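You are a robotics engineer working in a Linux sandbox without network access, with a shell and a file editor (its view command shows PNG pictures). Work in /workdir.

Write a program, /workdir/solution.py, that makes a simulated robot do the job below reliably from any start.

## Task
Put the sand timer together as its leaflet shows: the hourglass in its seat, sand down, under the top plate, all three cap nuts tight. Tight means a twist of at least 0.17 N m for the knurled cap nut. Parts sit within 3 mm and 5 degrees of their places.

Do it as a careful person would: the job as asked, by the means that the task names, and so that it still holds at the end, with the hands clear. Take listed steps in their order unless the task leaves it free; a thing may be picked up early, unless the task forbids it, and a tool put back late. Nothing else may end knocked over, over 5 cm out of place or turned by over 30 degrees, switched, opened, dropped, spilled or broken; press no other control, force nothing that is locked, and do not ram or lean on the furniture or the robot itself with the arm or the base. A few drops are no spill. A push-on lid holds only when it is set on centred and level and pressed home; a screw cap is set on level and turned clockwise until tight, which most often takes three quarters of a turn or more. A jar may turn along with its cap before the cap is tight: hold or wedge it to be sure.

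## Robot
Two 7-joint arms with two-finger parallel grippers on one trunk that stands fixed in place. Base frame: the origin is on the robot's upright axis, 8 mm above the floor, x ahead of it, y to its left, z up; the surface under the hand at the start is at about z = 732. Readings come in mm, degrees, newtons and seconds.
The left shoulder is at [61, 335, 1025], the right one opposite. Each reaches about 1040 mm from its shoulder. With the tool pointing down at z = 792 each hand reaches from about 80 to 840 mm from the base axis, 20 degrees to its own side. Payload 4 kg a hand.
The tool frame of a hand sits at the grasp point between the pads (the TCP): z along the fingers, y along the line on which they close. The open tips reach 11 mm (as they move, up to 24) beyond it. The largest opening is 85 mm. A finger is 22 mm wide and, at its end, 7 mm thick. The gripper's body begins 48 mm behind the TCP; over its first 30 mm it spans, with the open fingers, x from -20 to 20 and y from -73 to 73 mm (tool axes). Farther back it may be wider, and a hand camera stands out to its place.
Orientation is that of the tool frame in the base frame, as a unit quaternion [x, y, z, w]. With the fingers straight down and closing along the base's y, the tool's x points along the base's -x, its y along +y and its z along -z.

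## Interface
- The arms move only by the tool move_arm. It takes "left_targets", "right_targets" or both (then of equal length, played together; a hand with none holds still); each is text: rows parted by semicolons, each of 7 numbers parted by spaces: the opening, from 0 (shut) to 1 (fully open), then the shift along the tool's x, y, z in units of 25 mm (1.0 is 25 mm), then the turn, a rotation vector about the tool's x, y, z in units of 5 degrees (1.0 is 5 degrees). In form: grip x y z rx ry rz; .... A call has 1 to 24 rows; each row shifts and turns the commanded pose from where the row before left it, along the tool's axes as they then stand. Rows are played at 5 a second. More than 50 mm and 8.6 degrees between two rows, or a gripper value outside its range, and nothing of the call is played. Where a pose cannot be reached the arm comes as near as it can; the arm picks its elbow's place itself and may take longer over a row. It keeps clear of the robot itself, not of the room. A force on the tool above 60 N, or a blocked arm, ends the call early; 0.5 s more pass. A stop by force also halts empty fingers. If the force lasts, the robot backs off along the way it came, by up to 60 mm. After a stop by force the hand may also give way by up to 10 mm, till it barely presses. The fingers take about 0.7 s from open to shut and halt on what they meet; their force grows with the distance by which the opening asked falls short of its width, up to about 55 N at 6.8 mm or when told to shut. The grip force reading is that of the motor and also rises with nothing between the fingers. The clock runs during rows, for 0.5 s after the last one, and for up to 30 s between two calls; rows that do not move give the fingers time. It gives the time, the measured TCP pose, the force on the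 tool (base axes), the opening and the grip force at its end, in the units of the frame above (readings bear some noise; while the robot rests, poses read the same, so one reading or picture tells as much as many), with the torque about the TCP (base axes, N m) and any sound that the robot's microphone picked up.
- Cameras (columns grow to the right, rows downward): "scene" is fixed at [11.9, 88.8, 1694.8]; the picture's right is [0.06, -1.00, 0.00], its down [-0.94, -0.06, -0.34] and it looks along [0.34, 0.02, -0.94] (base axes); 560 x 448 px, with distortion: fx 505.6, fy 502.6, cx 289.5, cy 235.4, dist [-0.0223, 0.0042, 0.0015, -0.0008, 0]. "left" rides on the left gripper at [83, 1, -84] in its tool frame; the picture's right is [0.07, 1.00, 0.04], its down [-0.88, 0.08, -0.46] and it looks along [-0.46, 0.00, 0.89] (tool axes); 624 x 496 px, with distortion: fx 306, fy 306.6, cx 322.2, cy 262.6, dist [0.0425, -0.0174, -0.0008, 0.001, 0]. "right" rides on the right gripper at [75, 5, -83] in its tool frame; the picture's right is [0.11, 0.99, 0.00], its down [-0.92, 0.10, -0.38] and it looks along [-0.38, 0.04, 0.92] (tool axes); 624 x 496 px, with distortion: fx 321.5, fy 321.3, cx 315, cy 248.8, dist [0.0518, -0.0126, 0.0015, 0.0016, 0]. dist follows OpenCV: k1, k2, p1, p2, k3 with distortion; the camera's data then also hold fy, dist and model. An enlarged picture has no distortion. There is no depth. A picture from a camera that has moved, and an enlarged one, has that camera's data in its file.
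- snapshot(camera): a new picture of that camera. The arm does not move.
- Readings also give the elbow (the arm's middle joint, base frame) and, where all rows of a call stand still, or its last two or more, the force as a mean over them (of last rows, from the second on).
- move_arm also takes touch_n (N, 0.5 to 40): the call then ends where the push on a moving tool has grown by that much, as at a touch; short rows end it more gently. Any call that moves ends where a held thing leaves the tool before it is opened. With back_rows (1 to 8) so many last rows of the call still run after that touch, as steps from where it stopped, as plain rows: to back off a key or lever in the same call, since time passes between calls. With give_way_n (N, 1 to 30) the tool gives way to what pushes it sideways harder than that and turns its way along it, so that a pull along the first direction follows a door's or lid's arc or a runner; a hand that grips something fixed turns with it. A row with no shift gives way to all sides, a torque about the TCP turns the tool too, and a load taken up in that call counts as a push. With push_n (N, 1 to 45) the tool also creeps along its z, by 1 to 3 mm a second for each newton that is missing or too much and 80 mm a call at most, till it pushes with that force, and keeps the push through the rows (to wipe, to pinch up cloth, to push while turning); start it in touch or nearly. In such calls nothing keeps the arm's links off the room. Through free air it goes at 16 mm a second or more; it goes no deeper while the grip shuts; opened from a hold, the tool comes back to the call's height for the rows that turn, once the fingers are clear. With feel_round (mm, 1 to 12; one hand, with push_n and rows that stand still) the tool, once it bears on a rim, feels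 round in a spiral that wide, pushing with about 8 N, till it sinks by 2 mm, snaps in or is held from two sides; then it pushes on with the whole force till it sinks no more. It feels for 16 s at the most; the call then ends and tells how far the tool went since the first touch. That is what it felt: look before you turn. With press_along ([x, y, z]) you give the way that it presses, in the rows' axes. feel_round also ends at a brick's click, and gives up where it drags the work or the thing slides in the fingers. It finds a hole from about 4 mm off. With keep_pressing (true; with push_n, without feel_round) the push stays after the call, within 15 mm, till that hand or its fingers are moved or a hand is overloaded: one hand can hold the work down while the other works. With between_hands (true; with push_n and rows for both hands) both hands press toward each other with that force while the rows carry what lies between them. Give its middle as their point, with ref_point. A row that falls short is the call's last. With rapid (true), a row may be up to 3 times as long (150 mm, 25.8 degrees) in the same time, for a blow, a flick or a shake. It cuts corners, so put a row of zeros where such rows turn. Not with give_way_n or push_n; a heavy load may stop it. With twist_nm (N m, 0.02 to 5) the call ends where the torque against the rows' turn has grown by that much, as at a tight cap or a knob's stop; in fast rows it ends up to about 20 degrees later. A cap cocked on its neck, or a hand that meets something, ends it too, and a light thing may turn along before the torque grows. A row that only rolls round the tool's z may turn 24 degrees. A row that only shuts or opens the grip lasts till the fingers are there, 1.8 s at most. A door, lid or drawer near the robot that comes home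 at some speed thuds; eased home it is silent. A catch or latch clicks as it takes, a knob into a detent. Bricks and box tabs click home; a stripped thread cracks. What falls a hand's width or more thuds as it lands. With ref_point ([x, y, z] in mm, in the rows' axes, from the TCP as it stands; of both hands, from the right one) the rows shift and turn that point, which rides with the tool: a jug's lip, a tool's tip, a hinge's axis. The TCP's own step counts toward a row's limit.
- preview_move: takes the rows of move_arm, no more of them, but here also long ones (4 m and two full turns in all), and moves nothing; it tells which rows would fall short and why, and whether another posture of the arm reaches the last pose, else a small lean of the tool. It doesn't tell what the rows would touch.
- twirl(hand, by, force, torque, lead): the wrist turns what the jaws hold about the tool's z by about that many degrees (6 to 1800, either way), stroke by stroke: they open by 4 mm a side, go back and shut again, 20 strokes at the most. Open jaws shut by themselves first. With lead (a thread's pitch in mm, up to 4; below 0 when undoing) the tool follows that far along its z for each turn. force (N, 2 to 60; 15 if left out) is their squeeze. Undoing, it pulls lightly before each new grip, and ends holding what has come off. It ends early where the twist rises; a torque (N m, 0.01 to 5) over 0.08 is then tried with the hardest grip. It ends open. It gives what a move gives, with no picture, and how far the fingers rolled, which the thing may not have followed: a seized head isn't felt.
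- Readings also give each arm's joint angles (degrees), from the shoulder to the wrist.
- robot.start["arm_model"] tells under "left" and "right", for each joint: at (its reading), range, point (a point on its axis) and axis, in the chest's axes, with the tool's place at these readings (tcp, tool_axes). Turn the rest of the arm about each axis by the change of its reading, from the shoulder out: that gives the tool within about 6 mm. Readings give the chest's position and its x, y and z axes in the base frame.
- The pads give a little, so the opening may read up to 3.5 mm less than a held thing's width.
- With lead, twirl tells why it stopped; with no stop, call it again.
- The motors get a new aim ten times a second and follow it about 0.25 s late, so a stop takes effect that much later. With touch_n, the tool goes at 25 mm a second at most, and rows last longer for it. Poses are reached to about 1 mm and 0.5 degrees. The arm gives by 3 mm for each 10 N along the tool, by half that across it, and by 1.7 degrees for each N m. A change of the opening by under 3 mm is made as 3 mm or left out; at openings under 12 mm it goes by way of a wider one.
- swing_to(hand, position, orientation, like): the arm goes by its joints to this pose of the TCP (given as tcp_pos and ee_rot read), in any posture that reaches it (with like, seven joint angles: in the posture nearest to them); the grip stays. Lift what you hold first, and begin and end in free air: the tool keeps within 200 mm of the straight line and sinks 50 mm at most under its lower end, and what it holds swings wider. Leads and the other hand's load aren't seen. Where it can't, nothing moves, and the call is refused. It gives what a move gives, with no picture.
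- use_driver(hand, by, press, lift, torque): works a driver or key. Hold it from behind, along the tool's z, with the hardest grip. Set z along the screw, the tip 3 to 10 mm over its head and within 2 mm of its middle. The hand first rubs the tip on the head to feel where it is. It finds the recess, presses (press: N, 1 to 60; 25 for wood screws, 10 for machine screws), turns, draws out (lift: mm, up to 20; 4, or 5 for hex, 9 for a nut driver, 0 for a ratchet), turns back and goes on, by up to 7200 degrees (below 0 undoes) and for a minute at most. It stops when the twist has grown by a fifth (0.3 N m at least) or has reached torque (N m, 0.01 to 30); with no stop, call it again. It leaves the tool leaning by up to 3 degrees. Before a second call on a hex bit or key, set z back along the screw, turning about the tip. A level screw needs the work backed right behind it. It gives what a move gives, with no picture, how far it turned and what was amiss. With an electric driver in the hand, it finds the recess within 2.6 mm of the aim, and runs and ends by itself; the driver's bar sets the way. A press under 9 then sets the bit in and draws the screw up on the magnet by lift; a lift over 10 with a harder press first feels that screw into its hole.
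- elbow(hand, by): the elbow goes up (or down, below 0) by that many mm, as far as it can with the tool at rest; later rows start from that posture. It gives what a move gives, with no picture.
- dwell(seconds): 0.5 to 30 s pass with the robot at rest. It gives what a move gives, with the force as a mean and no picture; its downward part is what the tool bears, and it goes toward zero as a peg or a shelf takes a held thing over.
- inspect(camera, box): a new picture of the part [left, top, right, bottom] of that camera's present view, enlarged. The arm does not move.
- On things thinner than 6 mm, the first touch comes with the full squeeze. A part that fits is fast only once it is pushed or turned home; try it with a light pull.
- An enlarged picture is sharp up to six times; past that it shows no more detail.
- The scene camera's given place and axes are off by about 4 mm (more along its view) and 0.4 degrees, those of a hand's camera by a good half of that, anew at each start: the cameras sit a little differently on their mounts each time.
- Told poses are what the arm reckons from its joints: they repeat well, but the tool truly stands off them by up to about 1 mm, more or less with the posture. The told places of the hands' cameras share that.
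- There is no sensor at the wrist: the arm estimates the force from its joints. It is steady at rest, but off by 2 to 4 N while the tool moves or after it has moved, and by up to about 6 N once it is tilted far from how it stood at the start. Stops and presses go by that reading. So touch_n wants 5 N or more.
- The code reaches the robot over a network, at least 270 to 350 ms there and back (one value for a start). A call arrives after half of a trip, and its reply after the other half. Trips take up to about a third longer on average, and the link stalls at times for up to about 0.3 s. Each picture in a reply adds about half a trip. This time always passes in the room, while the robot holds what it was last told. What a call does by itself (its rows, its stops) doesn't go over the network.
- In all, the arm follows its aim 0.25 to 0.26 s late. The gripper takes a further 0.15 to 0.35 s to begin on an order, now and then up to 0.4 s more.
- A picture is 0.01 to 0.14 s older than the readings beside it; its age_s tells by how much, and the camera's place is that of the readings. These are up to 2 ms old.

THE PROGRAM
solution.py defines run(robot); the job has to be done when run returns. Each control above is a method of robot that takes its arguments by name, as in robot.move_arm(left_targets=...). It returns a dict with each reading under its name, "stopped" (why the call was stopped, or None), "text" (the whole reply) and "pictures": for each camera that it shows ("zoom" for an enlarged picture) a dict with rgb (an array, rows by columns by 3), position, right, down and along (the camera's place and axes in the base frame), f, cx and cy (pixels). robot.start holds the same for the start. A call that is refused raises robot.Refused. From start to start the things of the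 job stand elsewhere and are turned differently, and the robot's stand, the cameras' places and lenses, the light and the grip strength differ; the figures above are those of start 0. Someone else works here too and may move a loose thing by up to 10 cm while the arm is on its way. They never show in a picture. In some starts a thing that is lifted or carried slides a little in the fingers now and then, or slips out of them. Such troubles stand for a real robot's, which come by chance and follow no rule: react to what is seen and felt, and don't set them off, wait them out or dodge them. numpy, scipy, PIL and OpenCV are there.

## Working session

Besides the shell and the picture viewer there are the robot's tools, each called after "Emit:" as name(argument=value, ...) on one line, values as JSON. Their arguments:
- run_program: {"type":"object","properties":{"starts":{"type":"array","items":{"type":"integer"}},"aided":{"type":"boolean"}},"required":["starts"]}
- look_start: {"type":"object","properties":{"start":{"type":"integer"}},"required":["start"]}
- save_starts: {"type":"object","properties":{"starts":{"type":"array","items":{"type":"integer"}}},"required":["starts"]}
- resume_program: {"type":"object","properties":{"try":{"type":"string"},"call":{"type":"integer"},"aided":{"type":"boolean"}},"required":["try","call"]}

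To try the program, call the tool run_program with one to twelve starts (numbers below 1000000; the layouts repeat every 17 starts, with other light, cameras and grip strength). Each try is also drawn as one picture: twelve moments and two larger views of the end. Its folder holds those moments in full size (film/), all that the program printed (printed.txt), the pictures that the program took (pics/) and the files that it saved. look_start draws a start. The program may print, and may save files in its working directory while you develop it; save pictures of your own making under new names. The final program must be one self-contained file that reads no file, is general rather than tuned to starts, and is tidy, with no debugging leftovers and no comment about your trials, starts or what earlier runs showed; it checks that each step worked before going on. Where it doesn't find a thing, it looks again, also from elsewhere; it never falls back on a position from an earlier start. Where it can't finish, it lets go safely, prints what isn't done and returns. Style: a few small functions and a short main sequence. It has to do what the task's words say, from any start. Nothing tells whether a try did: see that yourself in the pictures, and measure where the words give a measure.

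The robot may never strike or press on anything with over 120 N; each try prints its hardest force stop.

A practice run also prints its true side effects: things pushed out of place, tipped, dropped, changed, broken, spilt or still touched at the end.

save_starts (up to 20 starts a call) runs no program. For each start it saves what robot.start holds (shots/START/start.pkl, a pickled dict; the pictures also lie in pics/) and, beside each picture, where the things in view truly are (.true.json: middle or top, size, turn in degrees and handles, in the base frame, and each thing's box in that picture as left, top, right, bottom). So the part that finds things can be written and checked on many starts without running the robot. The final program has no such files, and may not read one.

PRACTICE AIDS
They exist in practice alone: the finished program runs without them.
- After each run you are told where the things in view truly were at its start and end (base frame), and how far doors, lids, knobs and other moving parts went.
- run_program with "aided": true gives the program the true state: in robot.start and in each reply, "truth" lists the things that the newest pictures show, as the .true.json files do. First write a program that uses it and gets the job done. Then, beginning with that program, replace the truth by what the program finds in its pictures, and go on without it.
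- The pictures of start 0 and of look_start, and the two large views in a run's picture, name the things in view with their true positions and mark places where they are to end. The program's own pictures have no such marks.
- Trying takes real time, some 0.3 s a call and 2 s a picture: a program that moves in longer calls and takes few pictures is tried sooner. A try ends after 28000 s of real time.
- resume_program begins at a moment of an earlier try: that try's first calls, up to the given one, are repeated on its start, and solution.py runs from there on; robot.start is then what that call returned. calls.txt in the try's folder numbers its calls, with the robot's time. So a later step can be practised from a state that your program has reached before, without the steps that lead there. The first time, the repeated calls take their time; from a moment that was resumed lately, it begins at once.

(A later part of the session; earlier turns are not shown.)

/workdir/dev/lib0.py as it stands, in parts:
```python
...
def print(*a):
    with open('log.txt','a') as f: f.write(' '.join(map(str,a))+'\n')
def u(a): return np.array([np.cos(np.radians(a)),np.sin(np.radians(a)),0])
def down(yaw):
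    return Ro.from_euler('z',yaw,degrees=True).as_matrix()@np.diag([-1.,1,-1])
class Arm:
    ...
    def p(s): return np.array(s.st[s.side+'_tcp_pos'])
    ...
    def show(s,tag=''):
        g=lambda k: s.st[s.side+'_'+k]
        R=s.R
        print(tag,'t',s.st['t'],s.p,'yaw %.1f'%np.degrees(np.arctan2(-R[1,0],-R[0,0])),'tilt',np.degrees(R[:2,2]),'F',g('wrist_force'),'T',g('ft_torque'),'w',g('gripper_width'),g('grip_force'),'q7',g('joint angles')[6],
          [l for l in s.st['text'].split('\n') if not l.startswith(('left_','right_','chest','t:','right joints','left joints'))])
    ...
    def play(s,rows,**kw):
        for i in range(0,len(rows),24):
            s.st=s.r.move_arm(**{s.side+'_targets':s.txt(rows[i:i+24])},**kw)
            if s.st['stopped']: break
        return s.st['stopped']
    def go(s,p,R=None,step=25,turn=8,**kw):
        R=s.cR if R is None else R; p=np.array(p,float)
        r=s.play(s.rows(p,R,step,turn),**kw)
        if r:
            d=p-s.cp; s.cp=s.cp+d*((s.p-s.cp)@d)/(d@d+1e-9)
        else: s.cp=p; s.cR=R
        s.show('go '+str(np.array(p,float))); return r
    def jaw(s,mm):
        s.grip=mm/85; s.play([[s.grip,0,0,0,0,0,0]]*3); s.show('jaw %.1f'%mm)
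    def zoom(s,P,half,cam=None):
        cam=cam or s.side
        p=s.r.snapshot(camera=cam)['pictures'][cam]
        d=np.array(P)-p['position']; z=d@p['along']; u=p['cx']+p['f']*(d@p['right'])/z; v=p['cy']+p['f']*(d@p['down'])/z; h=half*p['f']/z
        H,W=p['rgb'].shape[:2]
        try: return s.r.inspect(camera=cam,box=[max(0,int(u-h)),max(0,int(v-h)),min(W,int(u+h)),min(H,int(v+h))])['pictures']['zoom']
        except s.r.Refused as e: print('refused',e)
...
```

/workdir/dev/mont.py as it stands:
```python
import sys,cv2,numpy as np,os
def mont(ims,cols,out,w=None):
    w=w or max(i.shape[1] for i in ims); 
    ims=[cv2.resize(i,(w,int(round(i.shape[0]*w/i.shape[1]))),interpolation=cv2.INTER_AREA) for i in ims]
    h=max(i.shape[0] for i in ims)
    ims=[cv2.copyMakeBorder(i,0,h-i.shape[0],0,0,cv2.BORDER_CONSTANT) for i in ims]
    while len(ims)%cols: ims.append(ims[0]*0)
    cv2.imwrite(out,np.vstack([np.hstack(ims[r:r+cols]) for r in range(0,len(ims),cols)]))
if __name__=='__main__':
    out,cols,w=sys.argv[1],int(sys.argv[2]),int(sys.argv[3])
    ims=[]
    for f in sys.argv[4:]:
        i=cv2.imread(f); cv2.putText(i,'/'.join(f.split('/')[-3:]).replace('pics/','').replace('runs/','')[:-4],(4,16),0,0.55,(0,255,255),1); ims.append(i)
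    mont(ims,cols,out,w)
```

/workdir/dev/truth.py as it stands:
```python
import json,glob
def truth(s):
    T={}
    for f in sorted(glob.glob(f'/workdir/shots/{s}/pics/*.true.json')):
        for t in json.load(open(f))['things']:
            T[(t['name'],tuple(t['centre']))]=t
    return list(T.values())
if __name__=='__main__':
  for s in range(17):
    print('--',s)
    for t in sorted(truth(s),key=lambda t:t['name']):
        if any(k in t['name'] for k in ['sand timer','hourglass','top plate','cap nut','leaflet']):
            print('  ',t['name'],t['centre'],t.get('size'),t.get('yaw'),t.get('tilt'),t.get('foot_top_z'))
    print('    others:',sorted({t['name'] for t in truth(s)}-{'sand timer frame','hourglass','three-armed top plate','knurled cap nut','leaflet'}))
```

```bash
cd /workdir/runs/$(ls /workdir/runs | tail -1); pwd; cat log.txt | sed 's/the force on the tool changed.*//; s/tilt.*q7//' | cut -c1-200; sed -n '80,92p' ../007_start3/calls.txt | tr '\n' ';'
```

```text
/workdir/runs/011_start3
twirl t 355.8 [456.7  18.8 918.5] yaw 114.1  -95.4 ['fingers rolled: 322.0', 'strokes: 4', 'stopped: the twist at the wrist rose to the torque asked for']
[('sand ti', [431.0, 50.0, 819.0], -141.0), ('knurled', [456.0, 19.0, 899.0], 158.0)]
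back t 357.9 [457.1  18.8 918.6] yaw -165.6  -46.3 []
jaw 0.0 t 361.0 [456.5  18.8 918.8] yaw -168.5  -48.8 []
   Tz R [0.27, 0.14, 0.01] L [-0.14, -0.04, 0.11] FL [1.5, 1.4, -2.1] FR [0.2, 0.4, 0.0]
twist 0.10 t 367.8 [456.7  18.6 918.8] yaw -171.4  -51.2 ['stopped in row 4 (right hand): the torque grew by the amount asked; the commanded pose is now the measured one']
   Tz R [0.06, 0.25, 0.17] L [0.1, -0.07, 0.0] FL [0.3, 1.6, -1.6] FR [-0.2, 0.2, 1.4]
[('sand ti', [431.0, 50.0, 819.0], -141.0), ('knurled', [456.0, 19.0, 899.0], 156.0)]
jaw 30.0 t 375.4 [456.6  18.6 918.7] yaw -171.2  -51.0 []
jaw 0.0 t 379.2 [456.6  18.9 918.8] yaw -154.2  -41.5 []
   Tz R [0.34, 0.03, 0.12] L [-0.19, 0.1, 0.04] FL [0.5, 0.9, -2.0] FR [0.7, 0.1, -0.6]
twist 0.20 t 386.9 [456.2  18.8 918.8] yaw -159.7  -46.2 ['stopped in row 5 (right hand): the torque grew by the amount asked; the commanded pose is now the measured one']
   Tz R [0.16, 0.1, 0.28] L [-0.02, 0.02, -0.14] FL [0.6, 0.8, -1.9] FR [0.8, 2.0, 0.9]
[('sand ti', [431.0, 50.0, 819.0], -141.0), ('knurled', [456.0, 19.0, 899.0], 152.0)]
jaw 30.0 t 394.5 [456.2  18.8 918.8] yaw -159.6  -46.1 []
jaw 0.0 t 398.4 [456.1  18.3 919.3] yaw -142.7  -36.1 []
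   Tz R [0.23, 0.05, 0.3] L [-0.29, -0.11, -0.34] FL [2.1, 1.0, -1.8] FR [-0.9, 1.9, 1.7]
twist 0.20 t 405.4 [456.1  18.3 919.3] yaw -146.4  -39.3 ['stopped in row 4 (right hand): the torque grew by the amount asked; the commanded pose is now the measured one']
   Tz R [0.19, 0.32, 0.15] L [-0.02, -0.12, 0.07] FL [0.1, 0.7, -2.6] FR [1.2, 1.7, -0.7]
[('sand ti', [431.0, 50.0, 819.0], -141.0), ('knurled', [456.0, 19.0, 899.0], 148.0)]
jaw 30.0 t 413.1 [456.   18.3 919.3] yaw -146.3  -39.2 []
jaw 0.0 t 417.0 [456.2  18.4 919.7] yaw -129.1  -28.4 []
   Tz R [0.29, 0.28, 0.06] L [-0.19, -0.21, 0.07] FL [0.0, 0.7, -2.7] FR [1.4, 0.1, 0.9]
twist 0.30 t 425.1 [455.7  18.5 919.6] yaw -136.9  -35.3 ['stopped in row 6 (right hand): the torque grew by the amount asked; the commanded pose is now the measured one']
   Tz R [0.22, 0.22, 0.23] L [0.01, -0.1, -0.1] FL [1.1, 1.9, -2.4] FR [0.4, 0.1, -0.9]
[('sand ti', [431.0, 50.0, 819.0], -142.0), ('knurled', [456.0, 19.0, 899.0], 147.0)]
jaw 30.0 t 432.7 [455.7  18.5 919.6] yaw -136.9  -35.3 []
jaw 0.0 t 436.8 [455.9  18.1 919.4] yaw -119.8  -23.4 []
   Tz R [0.27, 0.2, -0.03] L [-0.23, -0.16, 0.09] FL [1.2, 1.3, -2.6] FR [0.4, 1.2, -1.0]
twist 0.30 t 443.8 [454.9  18.  919.5] yaw -122.6  -26.1 ['stopped in row 3 (right hand): the torque grew by the amount asked; the commanded pose is now the measured one']
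   Tz R [0.14, 0.15, -0.08] L [-0.23, -0.2, 0.0] FL [1.1, 1.4, -2.2] FR [-0.5, 1.0, -0.5]
[('sand ti', [431.0, 51.0, 819.0], -143.0), ('knurled', [455.0, 19.0, 899.0], 144.0)]
jaw 30.0 t 451.4 [454.9  18.  919.5] yaw -122.5  -26.0 []
jaw 0.0 t 455.6 [455.   17.8 919.6] yaw -105.3  -10.5 []
   Tz R [0.3, 0.07, 0.09] L [-0.14, 0.1, 0.09] FL [0.6, 1.5, -1.6] FR [0.1, 1.2, 1.4]
twist 0.40 t 466.4 [454.5  18.3 919.5] yaw -122.3  -26.3 ['stopped in row 13 (right hand): the torque grew by the amount asked; the commanded pose is now the measured one']
   Tz R [0.2, 0.39, 0.37] L [0.09, -0.13, -0.1] FL [0.6, 1.9, -0.5] FR [0.6, 1.3, 0.6]
[('sand ti', [430.0, 52.0, 819.0], -145.0), ('knurled', [454.0, 19.0, 899.0], 136.0)]
jaw 30.0 t 474.1 [454.3  18.4 919.5] yaw -122.2  -26.3 []
jaw 0.0 t 478.0 [454.3  18.2 919.7] yaw -104.7  -10.5 []
   Tz R [0.06, 0.03, 0.06] L [-0.03, -0.02, -0.08] FL [1.2, 2.5, -0.6] FR [0.2, -0.2, 0.3]
twist 0.50 t 486.6 [454.1  18.5 919.7] yaw -113.8  -18.7 ['stopped in row 8 (right hand): the torque grew by the amount asked; the commanded pose is now the measured one']
   Tz R [0.21, 0.27, 0.34] L [0.08, 0.03, -0.02] FL [-0.7, 2.9, -2.1] FR [0.2, 1.5, 0.6]
[('sand ti', [431.0, 52.0, 819.0], -146.0), ('knurled', [453.0, 19.0, 899.0], 135.0)]
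jaw 30.0 t 494.5 [454.   18.6 919.8] yaw -113.7  -18.8 []
jaw 0.0 t 498.5 [453.4  18.8 919.7] yaw -96.5  -3.2 []
   Tz R [0.35, 0.36, 0.26] L [-0.11, -0.13, -0.07] FL [0.4, 3.8, -1.8] FR [1.5, 0.2, 0.2]
twist 0.70 t 511.3 [452.   19.7 919.7] yaw -131.6  -36.1 []
   Tz R [0.62, 0.34, 0.55] L [-0.28, 0.01, -0.2] FL [6.1, 2.2, -1.8] FR [-2.9, 2.7, 0.5]
[('sand ti', [431.0, 54.0, 820.0], -150.0), ('knurled', [452.0, 20.0, 899.0], 128.0)]
jaw 30.0 t 519.0 [453.6  19.2 919.9] yaw -132.6  -36.9 []
80 104.9 s inspect;81 108.0 s move_arm;82 111.4 s move_arm;83 113.6 s move_arm;84 114.0 s snapshot;85 114.4 s inspect;86 114.8 s snapshot;87 115.3 s inspect;88 118.7 s move_arm;89 119.0 s snapshot;90 119.5 s inspect;91 119.9 s snapshot;92 178.4 s twirl;
```

```bash
cd /workdir; cat dev/lib0.py > solution.py; cat >> solution.py <<'E'
def run(robot):
    a=Arm(robot,'right'); b=Arm(robot,'left')
    def st():
        t=robot.snapshot(camera='scene')['truth']
        print([(x['name'][:7],x['centre'],x['yaw'],x['tilt']) for x in t if x['centre'][2]>800 and x['name'][:4] in('sand','knur')])
    post=np.array([474,-15,740])+40.3*u(111)
    for off in (4,3.2,2.4,1.6,0.8,0):
        a.go(post+[0,off,189],down(-160),step=2)
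        a.go(post+[0,off,178],step=1,touch_n=6); st()
        if a.p[2]<924: break
    b.zoom(post+[0,0,165],25)
    a.jaw(32); st()
    robot.dwell(seconds=10); st()
    b.zoom(post+[0,0,165],25)
    a.jaw(0)
    for i in range(3):
        a.play([[0,0,0,0.001,0,0,2]]*6); a.show('turn'); st()
    a.go(a.p+[0,0,3],a.R,step=0.5); st()
    # view of the base from low down
    b.st=robot.swing_to(hand='left',position=[480,250,900],orientation=list(Ro.from_matrix(Ro.from_euler('z',-90,degrees=True).as_matrix()@Ro.from_euler('y',-75,degrees=True).as_matrix()@down(0)).as_quat())); b.cp=b.p; b.cR=b.R
    b.go([480,200,832],touch_n=8)
    b.zoom([474,-15,750],60)
E
```

```text
(no output)
```

Emit:
resume_program(try="007_start3", call=87, aided=true)

```text
start 3: the program ran to its end; ended at 175 s after 36 calls; force stops 0; side effects: st nut2 is still touched; picture: runs/012_start3/film.png
truly, at the start (base frame, mm): sand timer frame middle [474.0, -15.0, 819.0], turned 21.0 degrees; hourglass middle [448.0, -194.0, 805.0], turned 98.0 degrees; three-armed top plate middle [491.0, 138.0, 746.0], turned 75.0 degrees; knurled cap nut middle [330.0, 22.0, 748.0], turned 158.0 degrees; knurled cap nut middle [362.0, -51.0, 748.0], turned -88.0 degrees; knurled cap nut middle [345.0, -150.0, 748.0], turned -140.0 degrees; business card box middle [493.0, 408.0, 748.0], turned 17.0 degrees; leaflet middle [734.0, -47.0, 872.0], turned -92.0 degrees; yellow video plug middle [435.0, -321.0, 746.0], turned -79.0 degrees; demo reel box middle [335.0, 404.0, 747.0], turned 26.0 degrees; yellow video plug middle [486.0, -390.0, 746.0], turned -67.0 degrees; red mailer right inner wall middle [506.0, 527.0, 741.0], turned to 0.0 degrees (shut 90.0, open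 0.0); yellow video lead middle [349.0, -394.0, 744.0]; white sound plug middle [474.0, -451.0, 745.0], turned -102.0 degrees; red mailer right wall top middle [493.0, 559.0, 741.0], turned to 0.0 degrees (shut 90.0, open 0.0); red mailer right front ear middle [393.0, 565.0, 741.0], turned to -0.0 degrees (shut 90.0, open 0.0)
truly, at the end (base frame, mm): sand timer frame middle [497.0, 36.0, 822.0], turned 108.0 degrees; hourglass middle [497.0, 36.0, 820.0], turned -174.0 degrees; three-armed top plate middle [490.0, 34.0, 887.0], turned 108.0 degrees; knurled cap nut middle [330.0, 22.0, 748.0], turned 158.0 degrees; knurled cap nut middle [362.0, -51.0, 748.0], turned -88.0 degrees; knurled cap nut middle [460.0, 24.0, 906.0], turned 121.0 degrees; demo reel box middle [335.0, 404.0, 747.0], turned 26.0 degrees; leaflet middle [734.0, -47.0, 872.0], turned -92.0 degrees; yellow video plug middle [435.0, -321.0, 746.0], turned -79.0 degrees
truly, parts that move: red mailer right inner wall turns from 90 (shut) to 0 (open) degrees: 0 at the start, 0 to 0 on the way, 0 at the end; red mailer right wall top turns from 90 (shut) to 0 (open) degrees: 0 at the start, 0 to 0 on the way, 0 at the end; red mailer right front ear turns from 90 (shut) to 0 (open) degrees: -0 at the start, -0 to -0 on the way, -0 at the end
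```

```bash
cd /workdir/runs/$(ls /workdir/runs | tail -1); pwd; cat log.txt | sed 's/the force on the tool changed.*//; s/tilt.*F/F/; s/T \[.*q7//' | cut -c1-200;  python3 /workdir/dev/mont.py /workdir/dev/a.png 3 500 $(ls pics/*zoom.png | tail -3)
```

```text
/workdir/runs/012_start3
go [459.56  26.62 929.  ] t 116.8 [459.6  26.6 929.5] yaw -160.4 F [0.6, 0.9, -0.4]  -29.9 []
go [459.56  26.62 918.  ] t 119.5 [460.   27.  925.8] yaw -160.4 F [0.8, -0.9, 0.6]  -29.9 ["stopped in row 9 (right hand): 
[('sand ti', [474.0, -15.0, 819.0], 22.0, 0), ('knurled', [460.0, 27.0, 907.0], 120.0, 0)]
go [459.56  25.82 929.  ] t 121.1 [460.3  25.6 929.2] yaw -160.4 F [0.9, 2.4, -0.5]  -29.7 []
go [459.56  25.82 918.  ] t 123.5 [460.5  26.1 926. ] yaw -160.4 F [0.1, 2.1, 1.0]  -29.8 ["stopped in row 8 (right hand): 
[('sand ti', [474.0, -15.0, 819.0], 22.0, 0), ('knurled', [461.0, 27.0, 907.0], 120.0, 0)]
go [459.56  25.02 929.  ] t 125.2 [459.8  24.4 928.5] yaw -160.4 F [-0.4, 1.3, -0.4]  -29.7 []
go [459.56  25.02 918.  ] t 127.5 [460.3  24.9 925.9] yaw -160.4 F [-0.1, -0.7, 0.8]  -29.7 ["stopped in row 7 (right hand): 
[('sand ti', [474.0, -15.0, 819.0], 21.0, 0), ('knurled', [461.0, 26.0, 907.0], 120.0, 0)]
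go [459.56  24.22 929.  ] t 129.1 [460.6  23.9 929.2] yaw -160.4 F [-0.6, 1.4, 0.2]  -29.5 []
go [459.56  24.22 918.  ] t 131.5 [460.5  24.  926.1] yaw -160.4 F [0.2, 0.2, 1.0]  -29.6 ["stopped in row 8 (right hand): 
[('sand ti', [474.0, -15.0, 819.0], 21.0, 0), ('knurled', [461.0, 25.0, 907.0], 120.0, 0)]
go [459.56  23.42 929.  ] t 133.2 [460.   22.7 928.5] yaw -160.4 F [1.1, -0.5, -0.2]  -29.5 []
go [459.56  23.42 918.  ] t 136.3 [460.1  23.  923. ] yaw -160.4 F [0.2, 1.2, -0.2]  -29.5 ["stopped in row 11 (right hand): 
[('sand ti', [475.0, -14.0, 819.0], 22.0, 0), ('knurled', [460.0, 23.0, 904.0], 121.0, 0)]
jaw 32.0 t 139.4 [460.1  23.1 923. ] yaw -160.4 F [0.3, 1.6, -0.4]  -29.5 []
[('sand ti', [475.0, -14.0, 819.0], 22.0, 0), ('knurled', [460.0, 23.0, 904.0], 121.0, 0)]
[('sand ti', [475.0, -14.0, 819.0], 22.0, 0), ('knurled', [460.0, 23.0, 904.0], 121.0, 0)]
jaw 0.0 t 154.0 [460.1  23.  923. ] yaw -160.4 F [0.6, 1.1, -0.5]  -29.5 []
turn t 156.1 [459.8  23.3 922.9] yaw 139.8 F [-0.3, 0.3, 0.0]  -81.7 []
[('sand ti', [474.0, -14.0, 819.0], 22.0, 0), ('knurled', [460.0, 23.0, 904.0], 61.0, 0)]
turn t 158.6 [460.7  23.3 922.9] yaw 79.8 F [-0.4, 1.2, -0.3]  -133.7 []
[('sand ti', [475.0, -14.0, 819.0], 21.0, 0), ('knurled', [460.0, 23.0, 904.0], 1.0, 0)]
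turn t 161.2 [459.9  23.5 922.7] yaw 19.9 F [-0.3, 1.9, 1.2]  -175.2 []
[('sand ti', [474.0, -13.0, 819.0], 22.0, 0), ('knurled', [459.0, 24.0, 904.0], -59.0, 0)]
go [459.9  23.5 925.7] t 167.8 [459.8  23.9 925.3] yaw -160.5 F [0.3, 1.3, -3.8]  -18.5 []
[('sand ti', [497.0, 36.0, 822.0], 107.0, 0), ('knurled', [460.0, 24.0, 907.0], 121.0, 0)]
go [480. 200. 832.] t 174.1 [479.5 200.4 831.8] yaw -90.1 F [0.0, 2.8, 0.0]  -18.6 []
```

View /workdir/dev/a.png

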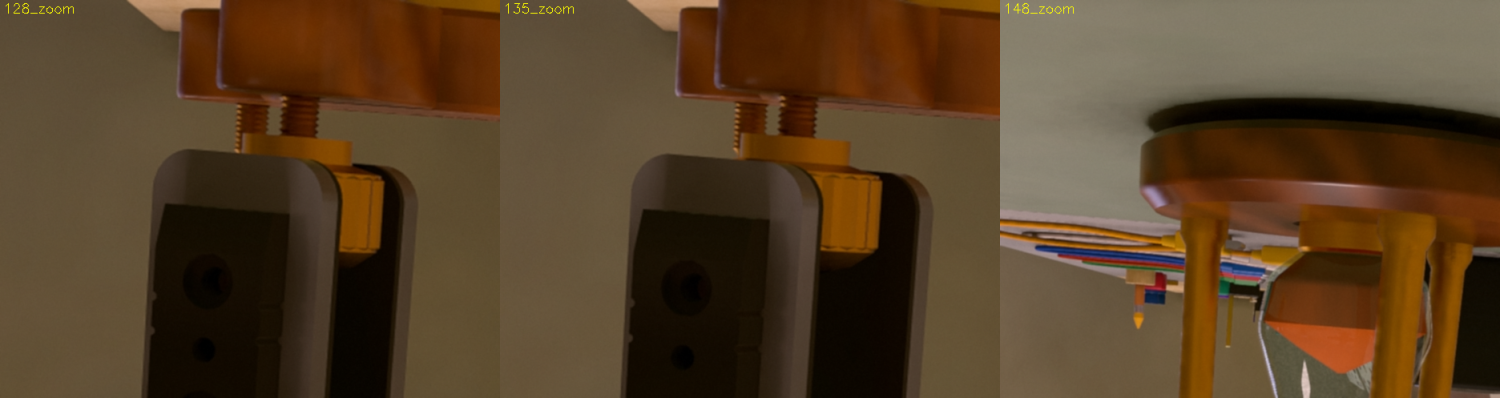

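```bash
cd /workdir; cat > dev/p0_head.py <<'E'
"""Assemble the sand timer: hourglass into its seat, top plate on, three cap nuts tight.

Lengths are in mm and angles in degrees. Poses are 4 x 4 matrices in the base frame.
"""
import itertools
from dataclasses import dataclass

import cv2
import numpy as np
from scipy.ndimage import gaussian_filter1d, map_coordinates, uniform_filter1d
from scipy.optimize import least_squares
from scipy.spatial import cKDTree
from scipy.spatial.transform import Rotation

TABLE_GUESS = 740.0    # where the search begins; the true height is measured
TIP = 23.5             # the nearly shut fingertips lie this far beyond the TCP
WRIST = 309.0          # the wrist's centre lies this far behind the TCP
FULL_OPEN = 85.0
CRUISE = 245.0         # TCP height over the table that clears the frame
UP = np.array([0.0, 0.0, 1.0])


class Trouble(Exception):
    """A step did not go as planned."""


# ---------------------------------------------------------------- geometry

def toward(angle):
    return np.array([np.cos(np.radians(angle)), np.sin(np.radians(angle)), 0.0])


def bearing(vector):
    return np.degrees(np.arctan2(vector[1], vector[0]))


def wrap(angle, period=360.0):
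    return (angle + period / 2) % period - period / 2


def rigid(shift=(0, 0, 0), turn=(0, 0, 0)):
    pose = np.eye(4)
    pose[:3, :3] = Rotation.from_rotvec(turn, degrees=True).as_matrix()
    pose[:3, 3] = shift
    return pose


def apply(pose, points):
    return np.asarray(points, float) @ pose[:3, :3].T + pose[:3, 3]


def between(first, second):
    """Shift and turn that lead from one pose to another, in the axes of the first."""
    step = np.linalg.inv(first) @ second
    return step[:3, 3], Rotation.from_matrix(step[:3, :3]).as_rotvec(degrees=True)


def at_height(pose, z):
    return rigid(UP * (z - pose[2, 3])) @ pose


def hand_pose(point, heading, lean=0.0):
    """Fingers down, camera on the side of `heading`; `lean` swings the fingers that way."""
    return rigid(point, UP * heading) @ rigid(turn=(180, 0, 0)) @ rigid(turn=(0, lean, 0))


def heading_of(pose):
    return bearing(pose[:3, 1]) + 90


E
cat > dev/p2_view.py <<'E'
# ---------------------------------------------------------------- pictures

class View:
    """One picture of a hand's camera, with where the camera and the hand stood."""

    def __init__(self, picture, arm):
        self.arm, self.tool, self.opening = arm, arm.pose, arm.width
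        self.rgb = np.asarray(picture["rgb"], np.float32)
        self.told = np.eye(4)
        self.told[:3] = np.transpose([picture[k] for k in ("right", "down", "along", "position")])
        self.focal = np.array([picture["f"], picture.get("fy", picture["f"])])
        self.centre = np.array([picture["cx"], picture["cy"]])
        self.dist = picture.get("dist", np.zeros(5))
        self.size = np.array(self.rgb.shape[1::-1])

    def project(self, points):
        local = apply(np.linalg.inv(self.told @ self.arm.camera_error), points)
        depth = np.maximum(local[..., 2], 0.4 * np.hypot(local[..., 0], local[..., 1]) + 1)
        x, y = local[..., 0] / depth, local[..., 1] / depth
        k1, k2, p1, p2, _ = self.dist
        r2 = np.minimum(x * x + y * y, 2.5)
        gain = 1 + k1 * r2 + k2 * r2 * r2 + 2 * (p1 * y + p2 * x)
        return np.stack([x * gain + p2 * r2, y * gain + p1 * r2], -1) * self.focal + self.centre


E
cat > dev/p4_arm.py <<'E'
# ---------------------------------------------------------------- arms

class Arm:
    """One arm with its gripper and camera."""

    def __init__(self, robot, side):
        start = robot.start
        self.robot, self.side, self.reading = robot, side, start
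        self.sign = 1 if side == "left" else -1
        self.shoulder = np.add(start["chest position"], start["arm_model"][side]["point"][1])
        self.aim, self.opening = self.pose, FULL_OPEN
        self.camera_error = np.eye(4)
        self.first_view = View(start["pictures"][side], self)
        self.mount = np.linalg.inv(self.pose) @ self.first_view.told

    def read(self, name):
        return self.reading[f"{self.side}_{name}"]

    @property
    def pose(self):
        return rigid(self.read("tcp_pos"), Rotation.from_quat(self.read("ee_rot")).as_rotvec(degrees=True))

    @property
    def width(self):
        return self.read("gripper_width")

    def stretch(self, pose):
        """From the shoulder to the wrist."""
        return apply(pose, (0, 0, -WRIST)) - self.shoulder

    def twist(self, pose):
        """Roughly how far the last joint stands from its middle."""
        return wrap(heading_of(pose) - bearing(self.stretch(pose)))

    def likes(self, pose, twist=125):
        return 285 < np.linalg.norm(self.stretch(pose)) < 712 and abs(self.twist(pose)) <= twist

    def rows(self, poses, step, turn):
        """Rows along straight legs through the poses, turning the way that the wrist allows."""
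        now, rows = self.aim, []
        joint = -self.sign * self.read("joint angles")[6]
        twist = joint + wrap(self.twist(now) - joint)
        for goal in poses:
            spin = wrap(heading_of(goal) - heading_of(now))
            twist += spin - wrap(bearing(self.stretch(goal)) - bearing(self.stretch(now)))
            if abs(spin) > 5:
                spin, twist = spin + wrap(twist) - twist, wrap(twist)
            begin, shift = now, goal[:3, 3] - now[:3, 3]
            tilt = between(rigid(turn=UP * spin) @ begin, goal)[1]
            count = int(max(np.linalg.norm(shift) / step, np.hypot(spin, np.linalg.norm(tilt)) / turn)) + 1
            for part in np.arange(1, count + 1) / count:
                after = rigid(turn=UP * spin * part) @ begin @ rigid(turn=tilt * part)
                after[:3, 3] = begin[:3, 3] + shift * part
                move, rotate = between(now, after)
                rows.append(" ".join(f"{v:.5f}" for v in (self.opening / FULL_OPEN, *move / 25, *rotate / 5)))
                now = after
        return rows

    def reaches(self, *poses):
        rows = "; ".join(self.rows(poses, 250, 45))
        return "short" not in self.robot.preview_move(**{f"{self.side}_targets": rows})["text"]

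    def move(self, *poses, step=35.0, touch=None):
        """Go through the poses. With `touch` (N), stop at a touch and tell whether there was one."""
        rows = self.rows(poses, step, 8.2)
        options = {"touch_n": touch} if touch else {}
        for first in range(0, len(rows), 24):
            text = "; ".join(rows[first:first + 24])
            self.reading = self.robot.move_arm(**{f"{self.side}_targets": text}, **options)
            why = self.reading["stopped"]
            if why or "out of reach" in self.reading["text"]:
                self.aim = self.pose
                if touch and why and "as was asked" in why:
                    return True
                raise Trouble(f"the {self.side} arm did not arrive: {why or 'out of reach'}")
        self.aim = poses[-1]
        return False

    def jaws(self, opening):
        self.opening = opening
        self.move(*[self.aim] * 3)

    def snapshot(self):
        return View(self.robot.snapshot(camera=self.side)["pictures"][self.side], self)

    def close_up(self, points):
        """An enlarged picture that takes in the points."""
        lens = self.first_view
        pixels = lens.project(apply(lens.tool @ np.linalg.inv(self.pose), points))
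        low, high = (np.clip(v, 0, lens.size) for v in (pixels.min(0), pixels.max(0)))
        half = lens.size / 2 * np.clip(np.max((high - low + 36) / lens.size), 1 / 6, 0.98)
        middle = np.clip((low + high) / 2, half, lens.size - half)
        box = [int(round(v)) for v in (*(middle - half), *(middle + half))]
        return View(self.robot.inspect(camera=self.side, box=box)["pictures"]["zoom"], self)


E
cat > dev/dbg.py <<'E'


# ======== debugging wrapper (development only)
import pickle, time, traceback
_run = run
def log(*a):
    with open('log.txt', 'a') as f: f.write(' '.join(map(str, a)) + '\n')
class Spy:
    def __init__(s, robot):
        s.r = robot; s.start = robot.start; s.Refused = robot.Refused; s.rec = [('start', {}, s.slim(robot.start))]
    def slim(s, r):
        r = dict(r); r['pictures'] = {c: {k: (v if k != 'rgb' else int(np.asarray(v).sum())) for k, v in p.items()} for c, p in r.get('pictures', {}).items()}
        return r
    def __getattr__(s, name):
        def call(**kw):
            who = [f.name for f in traceback.extract_stack()[:-1]]
            who = '>'.join(w for w in who[len(who) - who[::-1].index('run'):] if not w.startswith('<'))
            try: r = getattr(s.r, name)(**kw)
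            except s.Refused as e:
                s.rec.append((name, kw, str(e))); log(len(s.rec) - 1, who, name, 'REFUSED', e); raise
            s.rec.append((name, kw, s.slim(r)))
            side = kw.get('hand') or ('left' if 'left_targets' in kw else 'right')
            extra = [l[:150].replace("the force on the tool changed by as much as was asked; the commanded pose now lies on the row's line, as far along as", 'TOUCH') for l in r['text'].split('\n') if not l.startswith(('left_', 'right_', 'chest', 't:', 'right joints', 'left joints'))]
            if 't' in r:
                g = lambda k: r[side + '_' + k]
                R = Rotation.from_quat(g('ee_rot')).as_matrix()
                log(len(s.rec) - 1, who, side[0], 't%.0f' % r['t'], g('tcp_pos'), 'h%.1f l%.1f' % (wrap(heading_of(R)), np.degrees(np.arctan2(R[2, 0], -R[2, 2]))), 'F', g('wrist_force'), 'w', g('gripper_width'), g('grip_force'), 'q7', g('joint angles')[6], 'ez', g('elbow')[2], *extra)
            else: log(len(s.rec) - 1, who, name, *(extra if name == 'preview_move' else []))
            return r
        return call
def run(robot):
    np.set_printoptions(precision=2, suppress=True, linewidth=200)
    spy = Spy(robot); t = time.time()
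    try: _run(spy)
    finally:
        log('real', time.time() - t, 'cpu', time.process_time())
        pickle.dump(spy.rec, open('rec.pkl', 'wb'))
E
python3 - <<'E'
import sys; sys.path.insert(0,'/workdir/dev')
from truth import truth
L=[]
for s in range(17):
    T=[(t['name'],t['centre'],t['yaw'],t['foot_top_z']) for t in truth(s) if any(k in t['name'] for k in ['sand timer','hourglass','top plate','cap nut'])]
    if T: L.append(T)
open('/workdir/dev/collect.py','w').write('LAYOUTS='+repr(L)+'''
def run(robot):
    arms=[Arm(robot,'left'),Arm(robot,'right')]
    seen={tuple(t['centre']) for t in robot.start['truth']}
    L=max(LAYOUTS,key=lambda T: sum(tuple(t[1]) in seen for t in T))
    park=lambda a: a.move(hand_pose((380,a.sign*520,1080),a.sign*60))
    park(arms[1])
    for a in arms:
        for x,y in ((360,320),(340,120),(560,120),(580,320)):
            a.move(hand_pose((x,a.sign*y,1075),a.sign*90 if y>200 else a.sign*75)); a.snapshot()
        park(a)
    fr=[t for t in L if 'frame' in t[0]][0]; z0=fr[3][0]
    a=arms[0] if fr[1][1]>0 else arms[1]
    def cyl(t,r,z): return [np.array([*t[1][:2],z0])+r*toward(k)+UP*h for k in range(0,360,30) for h in z]
    c=np.array([*fr[1][:2],z0]); az=bearing(c-a.shoulder)
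    for d in (110,35,-40,-115):
        a.move(hand_pose(c+UP*CRUISE-25*toward(az),az+a.sign*d)); a.close_up(cyl(fr,58,[0])+cyl(fr,48,[170]))
    a.jaws(40)
    for t in L:
        if 'frame' in t[0]: continue
        p=np.array([*t[1][:2],z0]); az=bearing(p-a.shoulder)
        g=hand_pose(p+UP*CRUISE,az-a.sign*80)
        if not a.likes(g): continue
        pts=cyl(t,25,[0,140]) if 'hour' in t[0] else cyl(t,60,[0,14]) if 'plate' in t[0] else cyl(t,12,[0,18])
        a.move(g); a.close_up(pts)
''')
E
cat dev/p0_head.py dev/p2_view.py dev/p4_arm.py dev/collect.py dev/dbg.py > solution.py
```

```text
(no output)
```

Emit:
run_program(starts=[0], aided=true)

```text
start 0: the program ran to its end; ended at 70 s after 39 calls; force stops 0; side effects: none; picture: runs/013_start0/film.png
truly, at the start (base frame, mm): sand timer frame middle [385.0, 70.0, 817.0], turned -161.0 degrees; hourglass middle [403.0, -112.0, 801.0], turned 152.0 degrees; three-armed top plate middle [328.0, 326.0, 738.0], turned -3.0 degrees; knurled cap nut middle [447.0, 162.0, 740.0], turned 44.0 degrees; knurled cap nut middle [265.0, 10.0, 740.0], turned -154.0 degrees; knurled cap nut middle [327.0, 186.0, 740.0], turned 13.0 degrees; business card box middle [461.0, 472.0, 739.0], turned -24.0 degrees; red mailer right lid wing middle [498.0, 604.0, 733.0], turned to 0.0 degrees (shut 90.0, open 0.0); demo reel box middle [316.0, 452.0, 756.0], turned 6.0 degrees; red mailer right back ear middle [408.0, 619.0, 733.0], turned to 0.0 degrees (shut 90.0, open 0.0); red mailer tuck flap middle [611.0, 689.0, 733.0], turned to -0.0 degrees (shut 90.0, open 0.0); red mailer lid middle [529.0, 713.0, 733.0], turned to -0.0 degrees (shut 90.0, open 0.0); leaflet middle [725.0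, 161.0, 864.0], turned -90.0 degrees; red mailer right outer wall middle [319.0, 634.0, 733.0], turned to -0.0 degrees (shut 90.0, open 0.0); red mailer back wall middle [443.0, 737.0, 733.0], turned to -0.0 degrees (shut 90.0, open 0.0); leaflet middle [759.0, 781.0, 864.0], turned -86.0 degrees
truly, at the end (base frame, mm): sand timer frame middle [385.0, 70.0, 817.0], turned -161.0 degrees; hourglass middle [403.0, -112.0, 801.0], turned 152.0 degrees; three-armed top plate middle [328.0, 326.0, 738.0], turned -3.0 degrees; knurled cap nut middle [447.0, 162.0, 740.0], turned 44.0 degrees; knurled cap nut middle [265.0, 10.0, 740.0], turned -154.0 degrees; knurled cap nut middle [327.0, 186.0, 740.0], turned 13.0 degrees; demo reel box middle [316.0, 452.0, 756.0], turned 6.0 degrees; white sound lead middle [403.0, -419.0, 734.0]; white sound plug middle [509.0, -507.0, 737.0], turned -131.0 degrees; business card box middle [461.0, 472.0, 739.0], turned -24.0 degrees; yellow video plug middle [494.0, -333.0, 737.0], turned -94.0 degrees; white sound plug middle [526.0, -345.0, 737.0], turned -72.0 degrees; leaflet middle [725.0, 161.0, 864.0], turned -90.0 degrees; yellow video lead middle [382.0, -268.0, 734.0]
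truly, parts that move: red mailer right lid wing turns from 90 (shut) to 0 (open) degrees: 0 at the start, 0 to 0 on the way, 0 at the end; red mailer right back ear turns from 90 (shut) to 0 (open) degrees: 0 at the start, 0 to 0 on the way, 0 at the end; red mailer tuck flap turns from 90 (shut) to 0 (open) degrees: -0 at the start, -0 to -0 on the way, -0 at the end; red mailer lid turns from 90 (shut) to 0 (open) degrees: -0 at the start, -0 to -0 on the way, -0 at the end; red mailer right outer wall turns from 90 (shut) to 0 (open) degrees: -0 at the start, -0 to -0 on the way, -0 at the end; red mailer back wall turns from 90 (shut) to 0 (open) degrees: -0 at the start, -0 to -0 on the way, -0 at the end; red mailer right front ear turns from 90 (shut) to 0 (open) degrees: -0 at the start, -0 to -0 on the way, -0 at the end; red mailer right inner wall turns from 90 (shut) to 0 (open) degrees: 0 at the start, 0 to 0 on the way, 0 at the end
```

```bash
cd /workdir/runs/$(ls /workdir/runs | tail -1); pwd; ls; grep -v -e 'snapshot$' -e 'inspect$' log.txt | sed 's/F .*q7/q7/' | cut -c1-200;  python3 /workdir/dev/mont.py /workdir/dev/a.png 5 360 $(ls pics/*.png | tail -n +4)
```

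```text
/workdir/runs/013_start0
calls.txt
film
film.png
log.txt
pics
printed.txt
rec.pkl
solution.py
1 move r t6 [379.0, -417.4, 1081.2] h-12.1 l0.2 q7 5.4 ez 1444.9
2 move r t8 [379.3, -520.7, 1080.2] h-60.0 l-0.3 q7 -18.6 ez 1438.0
3 move l t11 [359.5, 320.1, 1075.1] h89.8 l0.0 q7 -92.4 ez 1445.1
5 move l t13 [340.0, 120.0, 1074.8] h74.8 l-0.1 q7 -111.0 ez 1443.8
7 move l t17 [558.9, 120.0, 1075.7] h74.9 l-0.2 q7 -94.8 ez 1379.1
9 move l t20 [580.4, 319.9, 1075.3] h89.8 l0.2 q7 -86.1 ez 1390.2
11 move l t23 [379.9, 520.6, 1080.5] h60.1 l-0.1 q7 -26.2 ez 1440.8
12 move r t25 [359.6, -320.1, 1075.1] h-90.2 l-0.0 q7 -93.8 ez 1445.0
14 move r t28 [339.7, -120.5, 1074.9] h-74.9 l0.1 q7 -109.5 ez 1444.1
16 move r t32 [559.3, -119.1, 1075.0] h-74.9 l0.1 q7 -89.3 ez 1374.0
18 move r t34 [579.6, -319.7, 1075.6] h-89.8 l-0.2 q7 -80.5 ez 1386.1
20 move r t38 [380.4, -519.4, 1080.3] h-60.1 l0.1 q7 -24.0 ez 1440.0
21 move l t42 [366.7, 86.8, 976.4] h70.8 l-0.1 q7 -112.6 ez 1429.2
23 move l t46 [365.7, 86.4, 976.5] h-4.5 l0.1 q7 -42.4 ez 1426.8
25 move l t50 [365.8, 86.3, 976.0] h-79.4 l-0.1 q7 25.0 ez 1420.1
27 move l t53 [366.1, 85.5, 976.2] h-154.3 l0.0 q7 89.5 ez 1400.8
29 jaws>move l t55 [365.9, 85.4, 976.3] h-154.1 l-0.1 q7 89.3 ez 1401.1
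30 move l t58 [402.6, -112.3, 975.5] h-132.7 l-0.0 q7 60.2 ez 1328.1
32 move l t62 [327.9, 326.0, 976.2] h-82.0 l0.2 q7 81.7 ez 1446.1
34 move l t64 [446.7, 162.0, 976.3] h-104.1 l0.0 q7 62.3 ez 1406.0
36 move l t67 [264.8, 10.3, 976.3] h-138.1 l-0.4 q7 58.8 ez 1414.1
38 move l t69 [326.6, 186.8, 976.3] h-109.3 l0.2 q7 73.4 ez 1442.0
real 44.52564716339111 cpu 0.676804836
```

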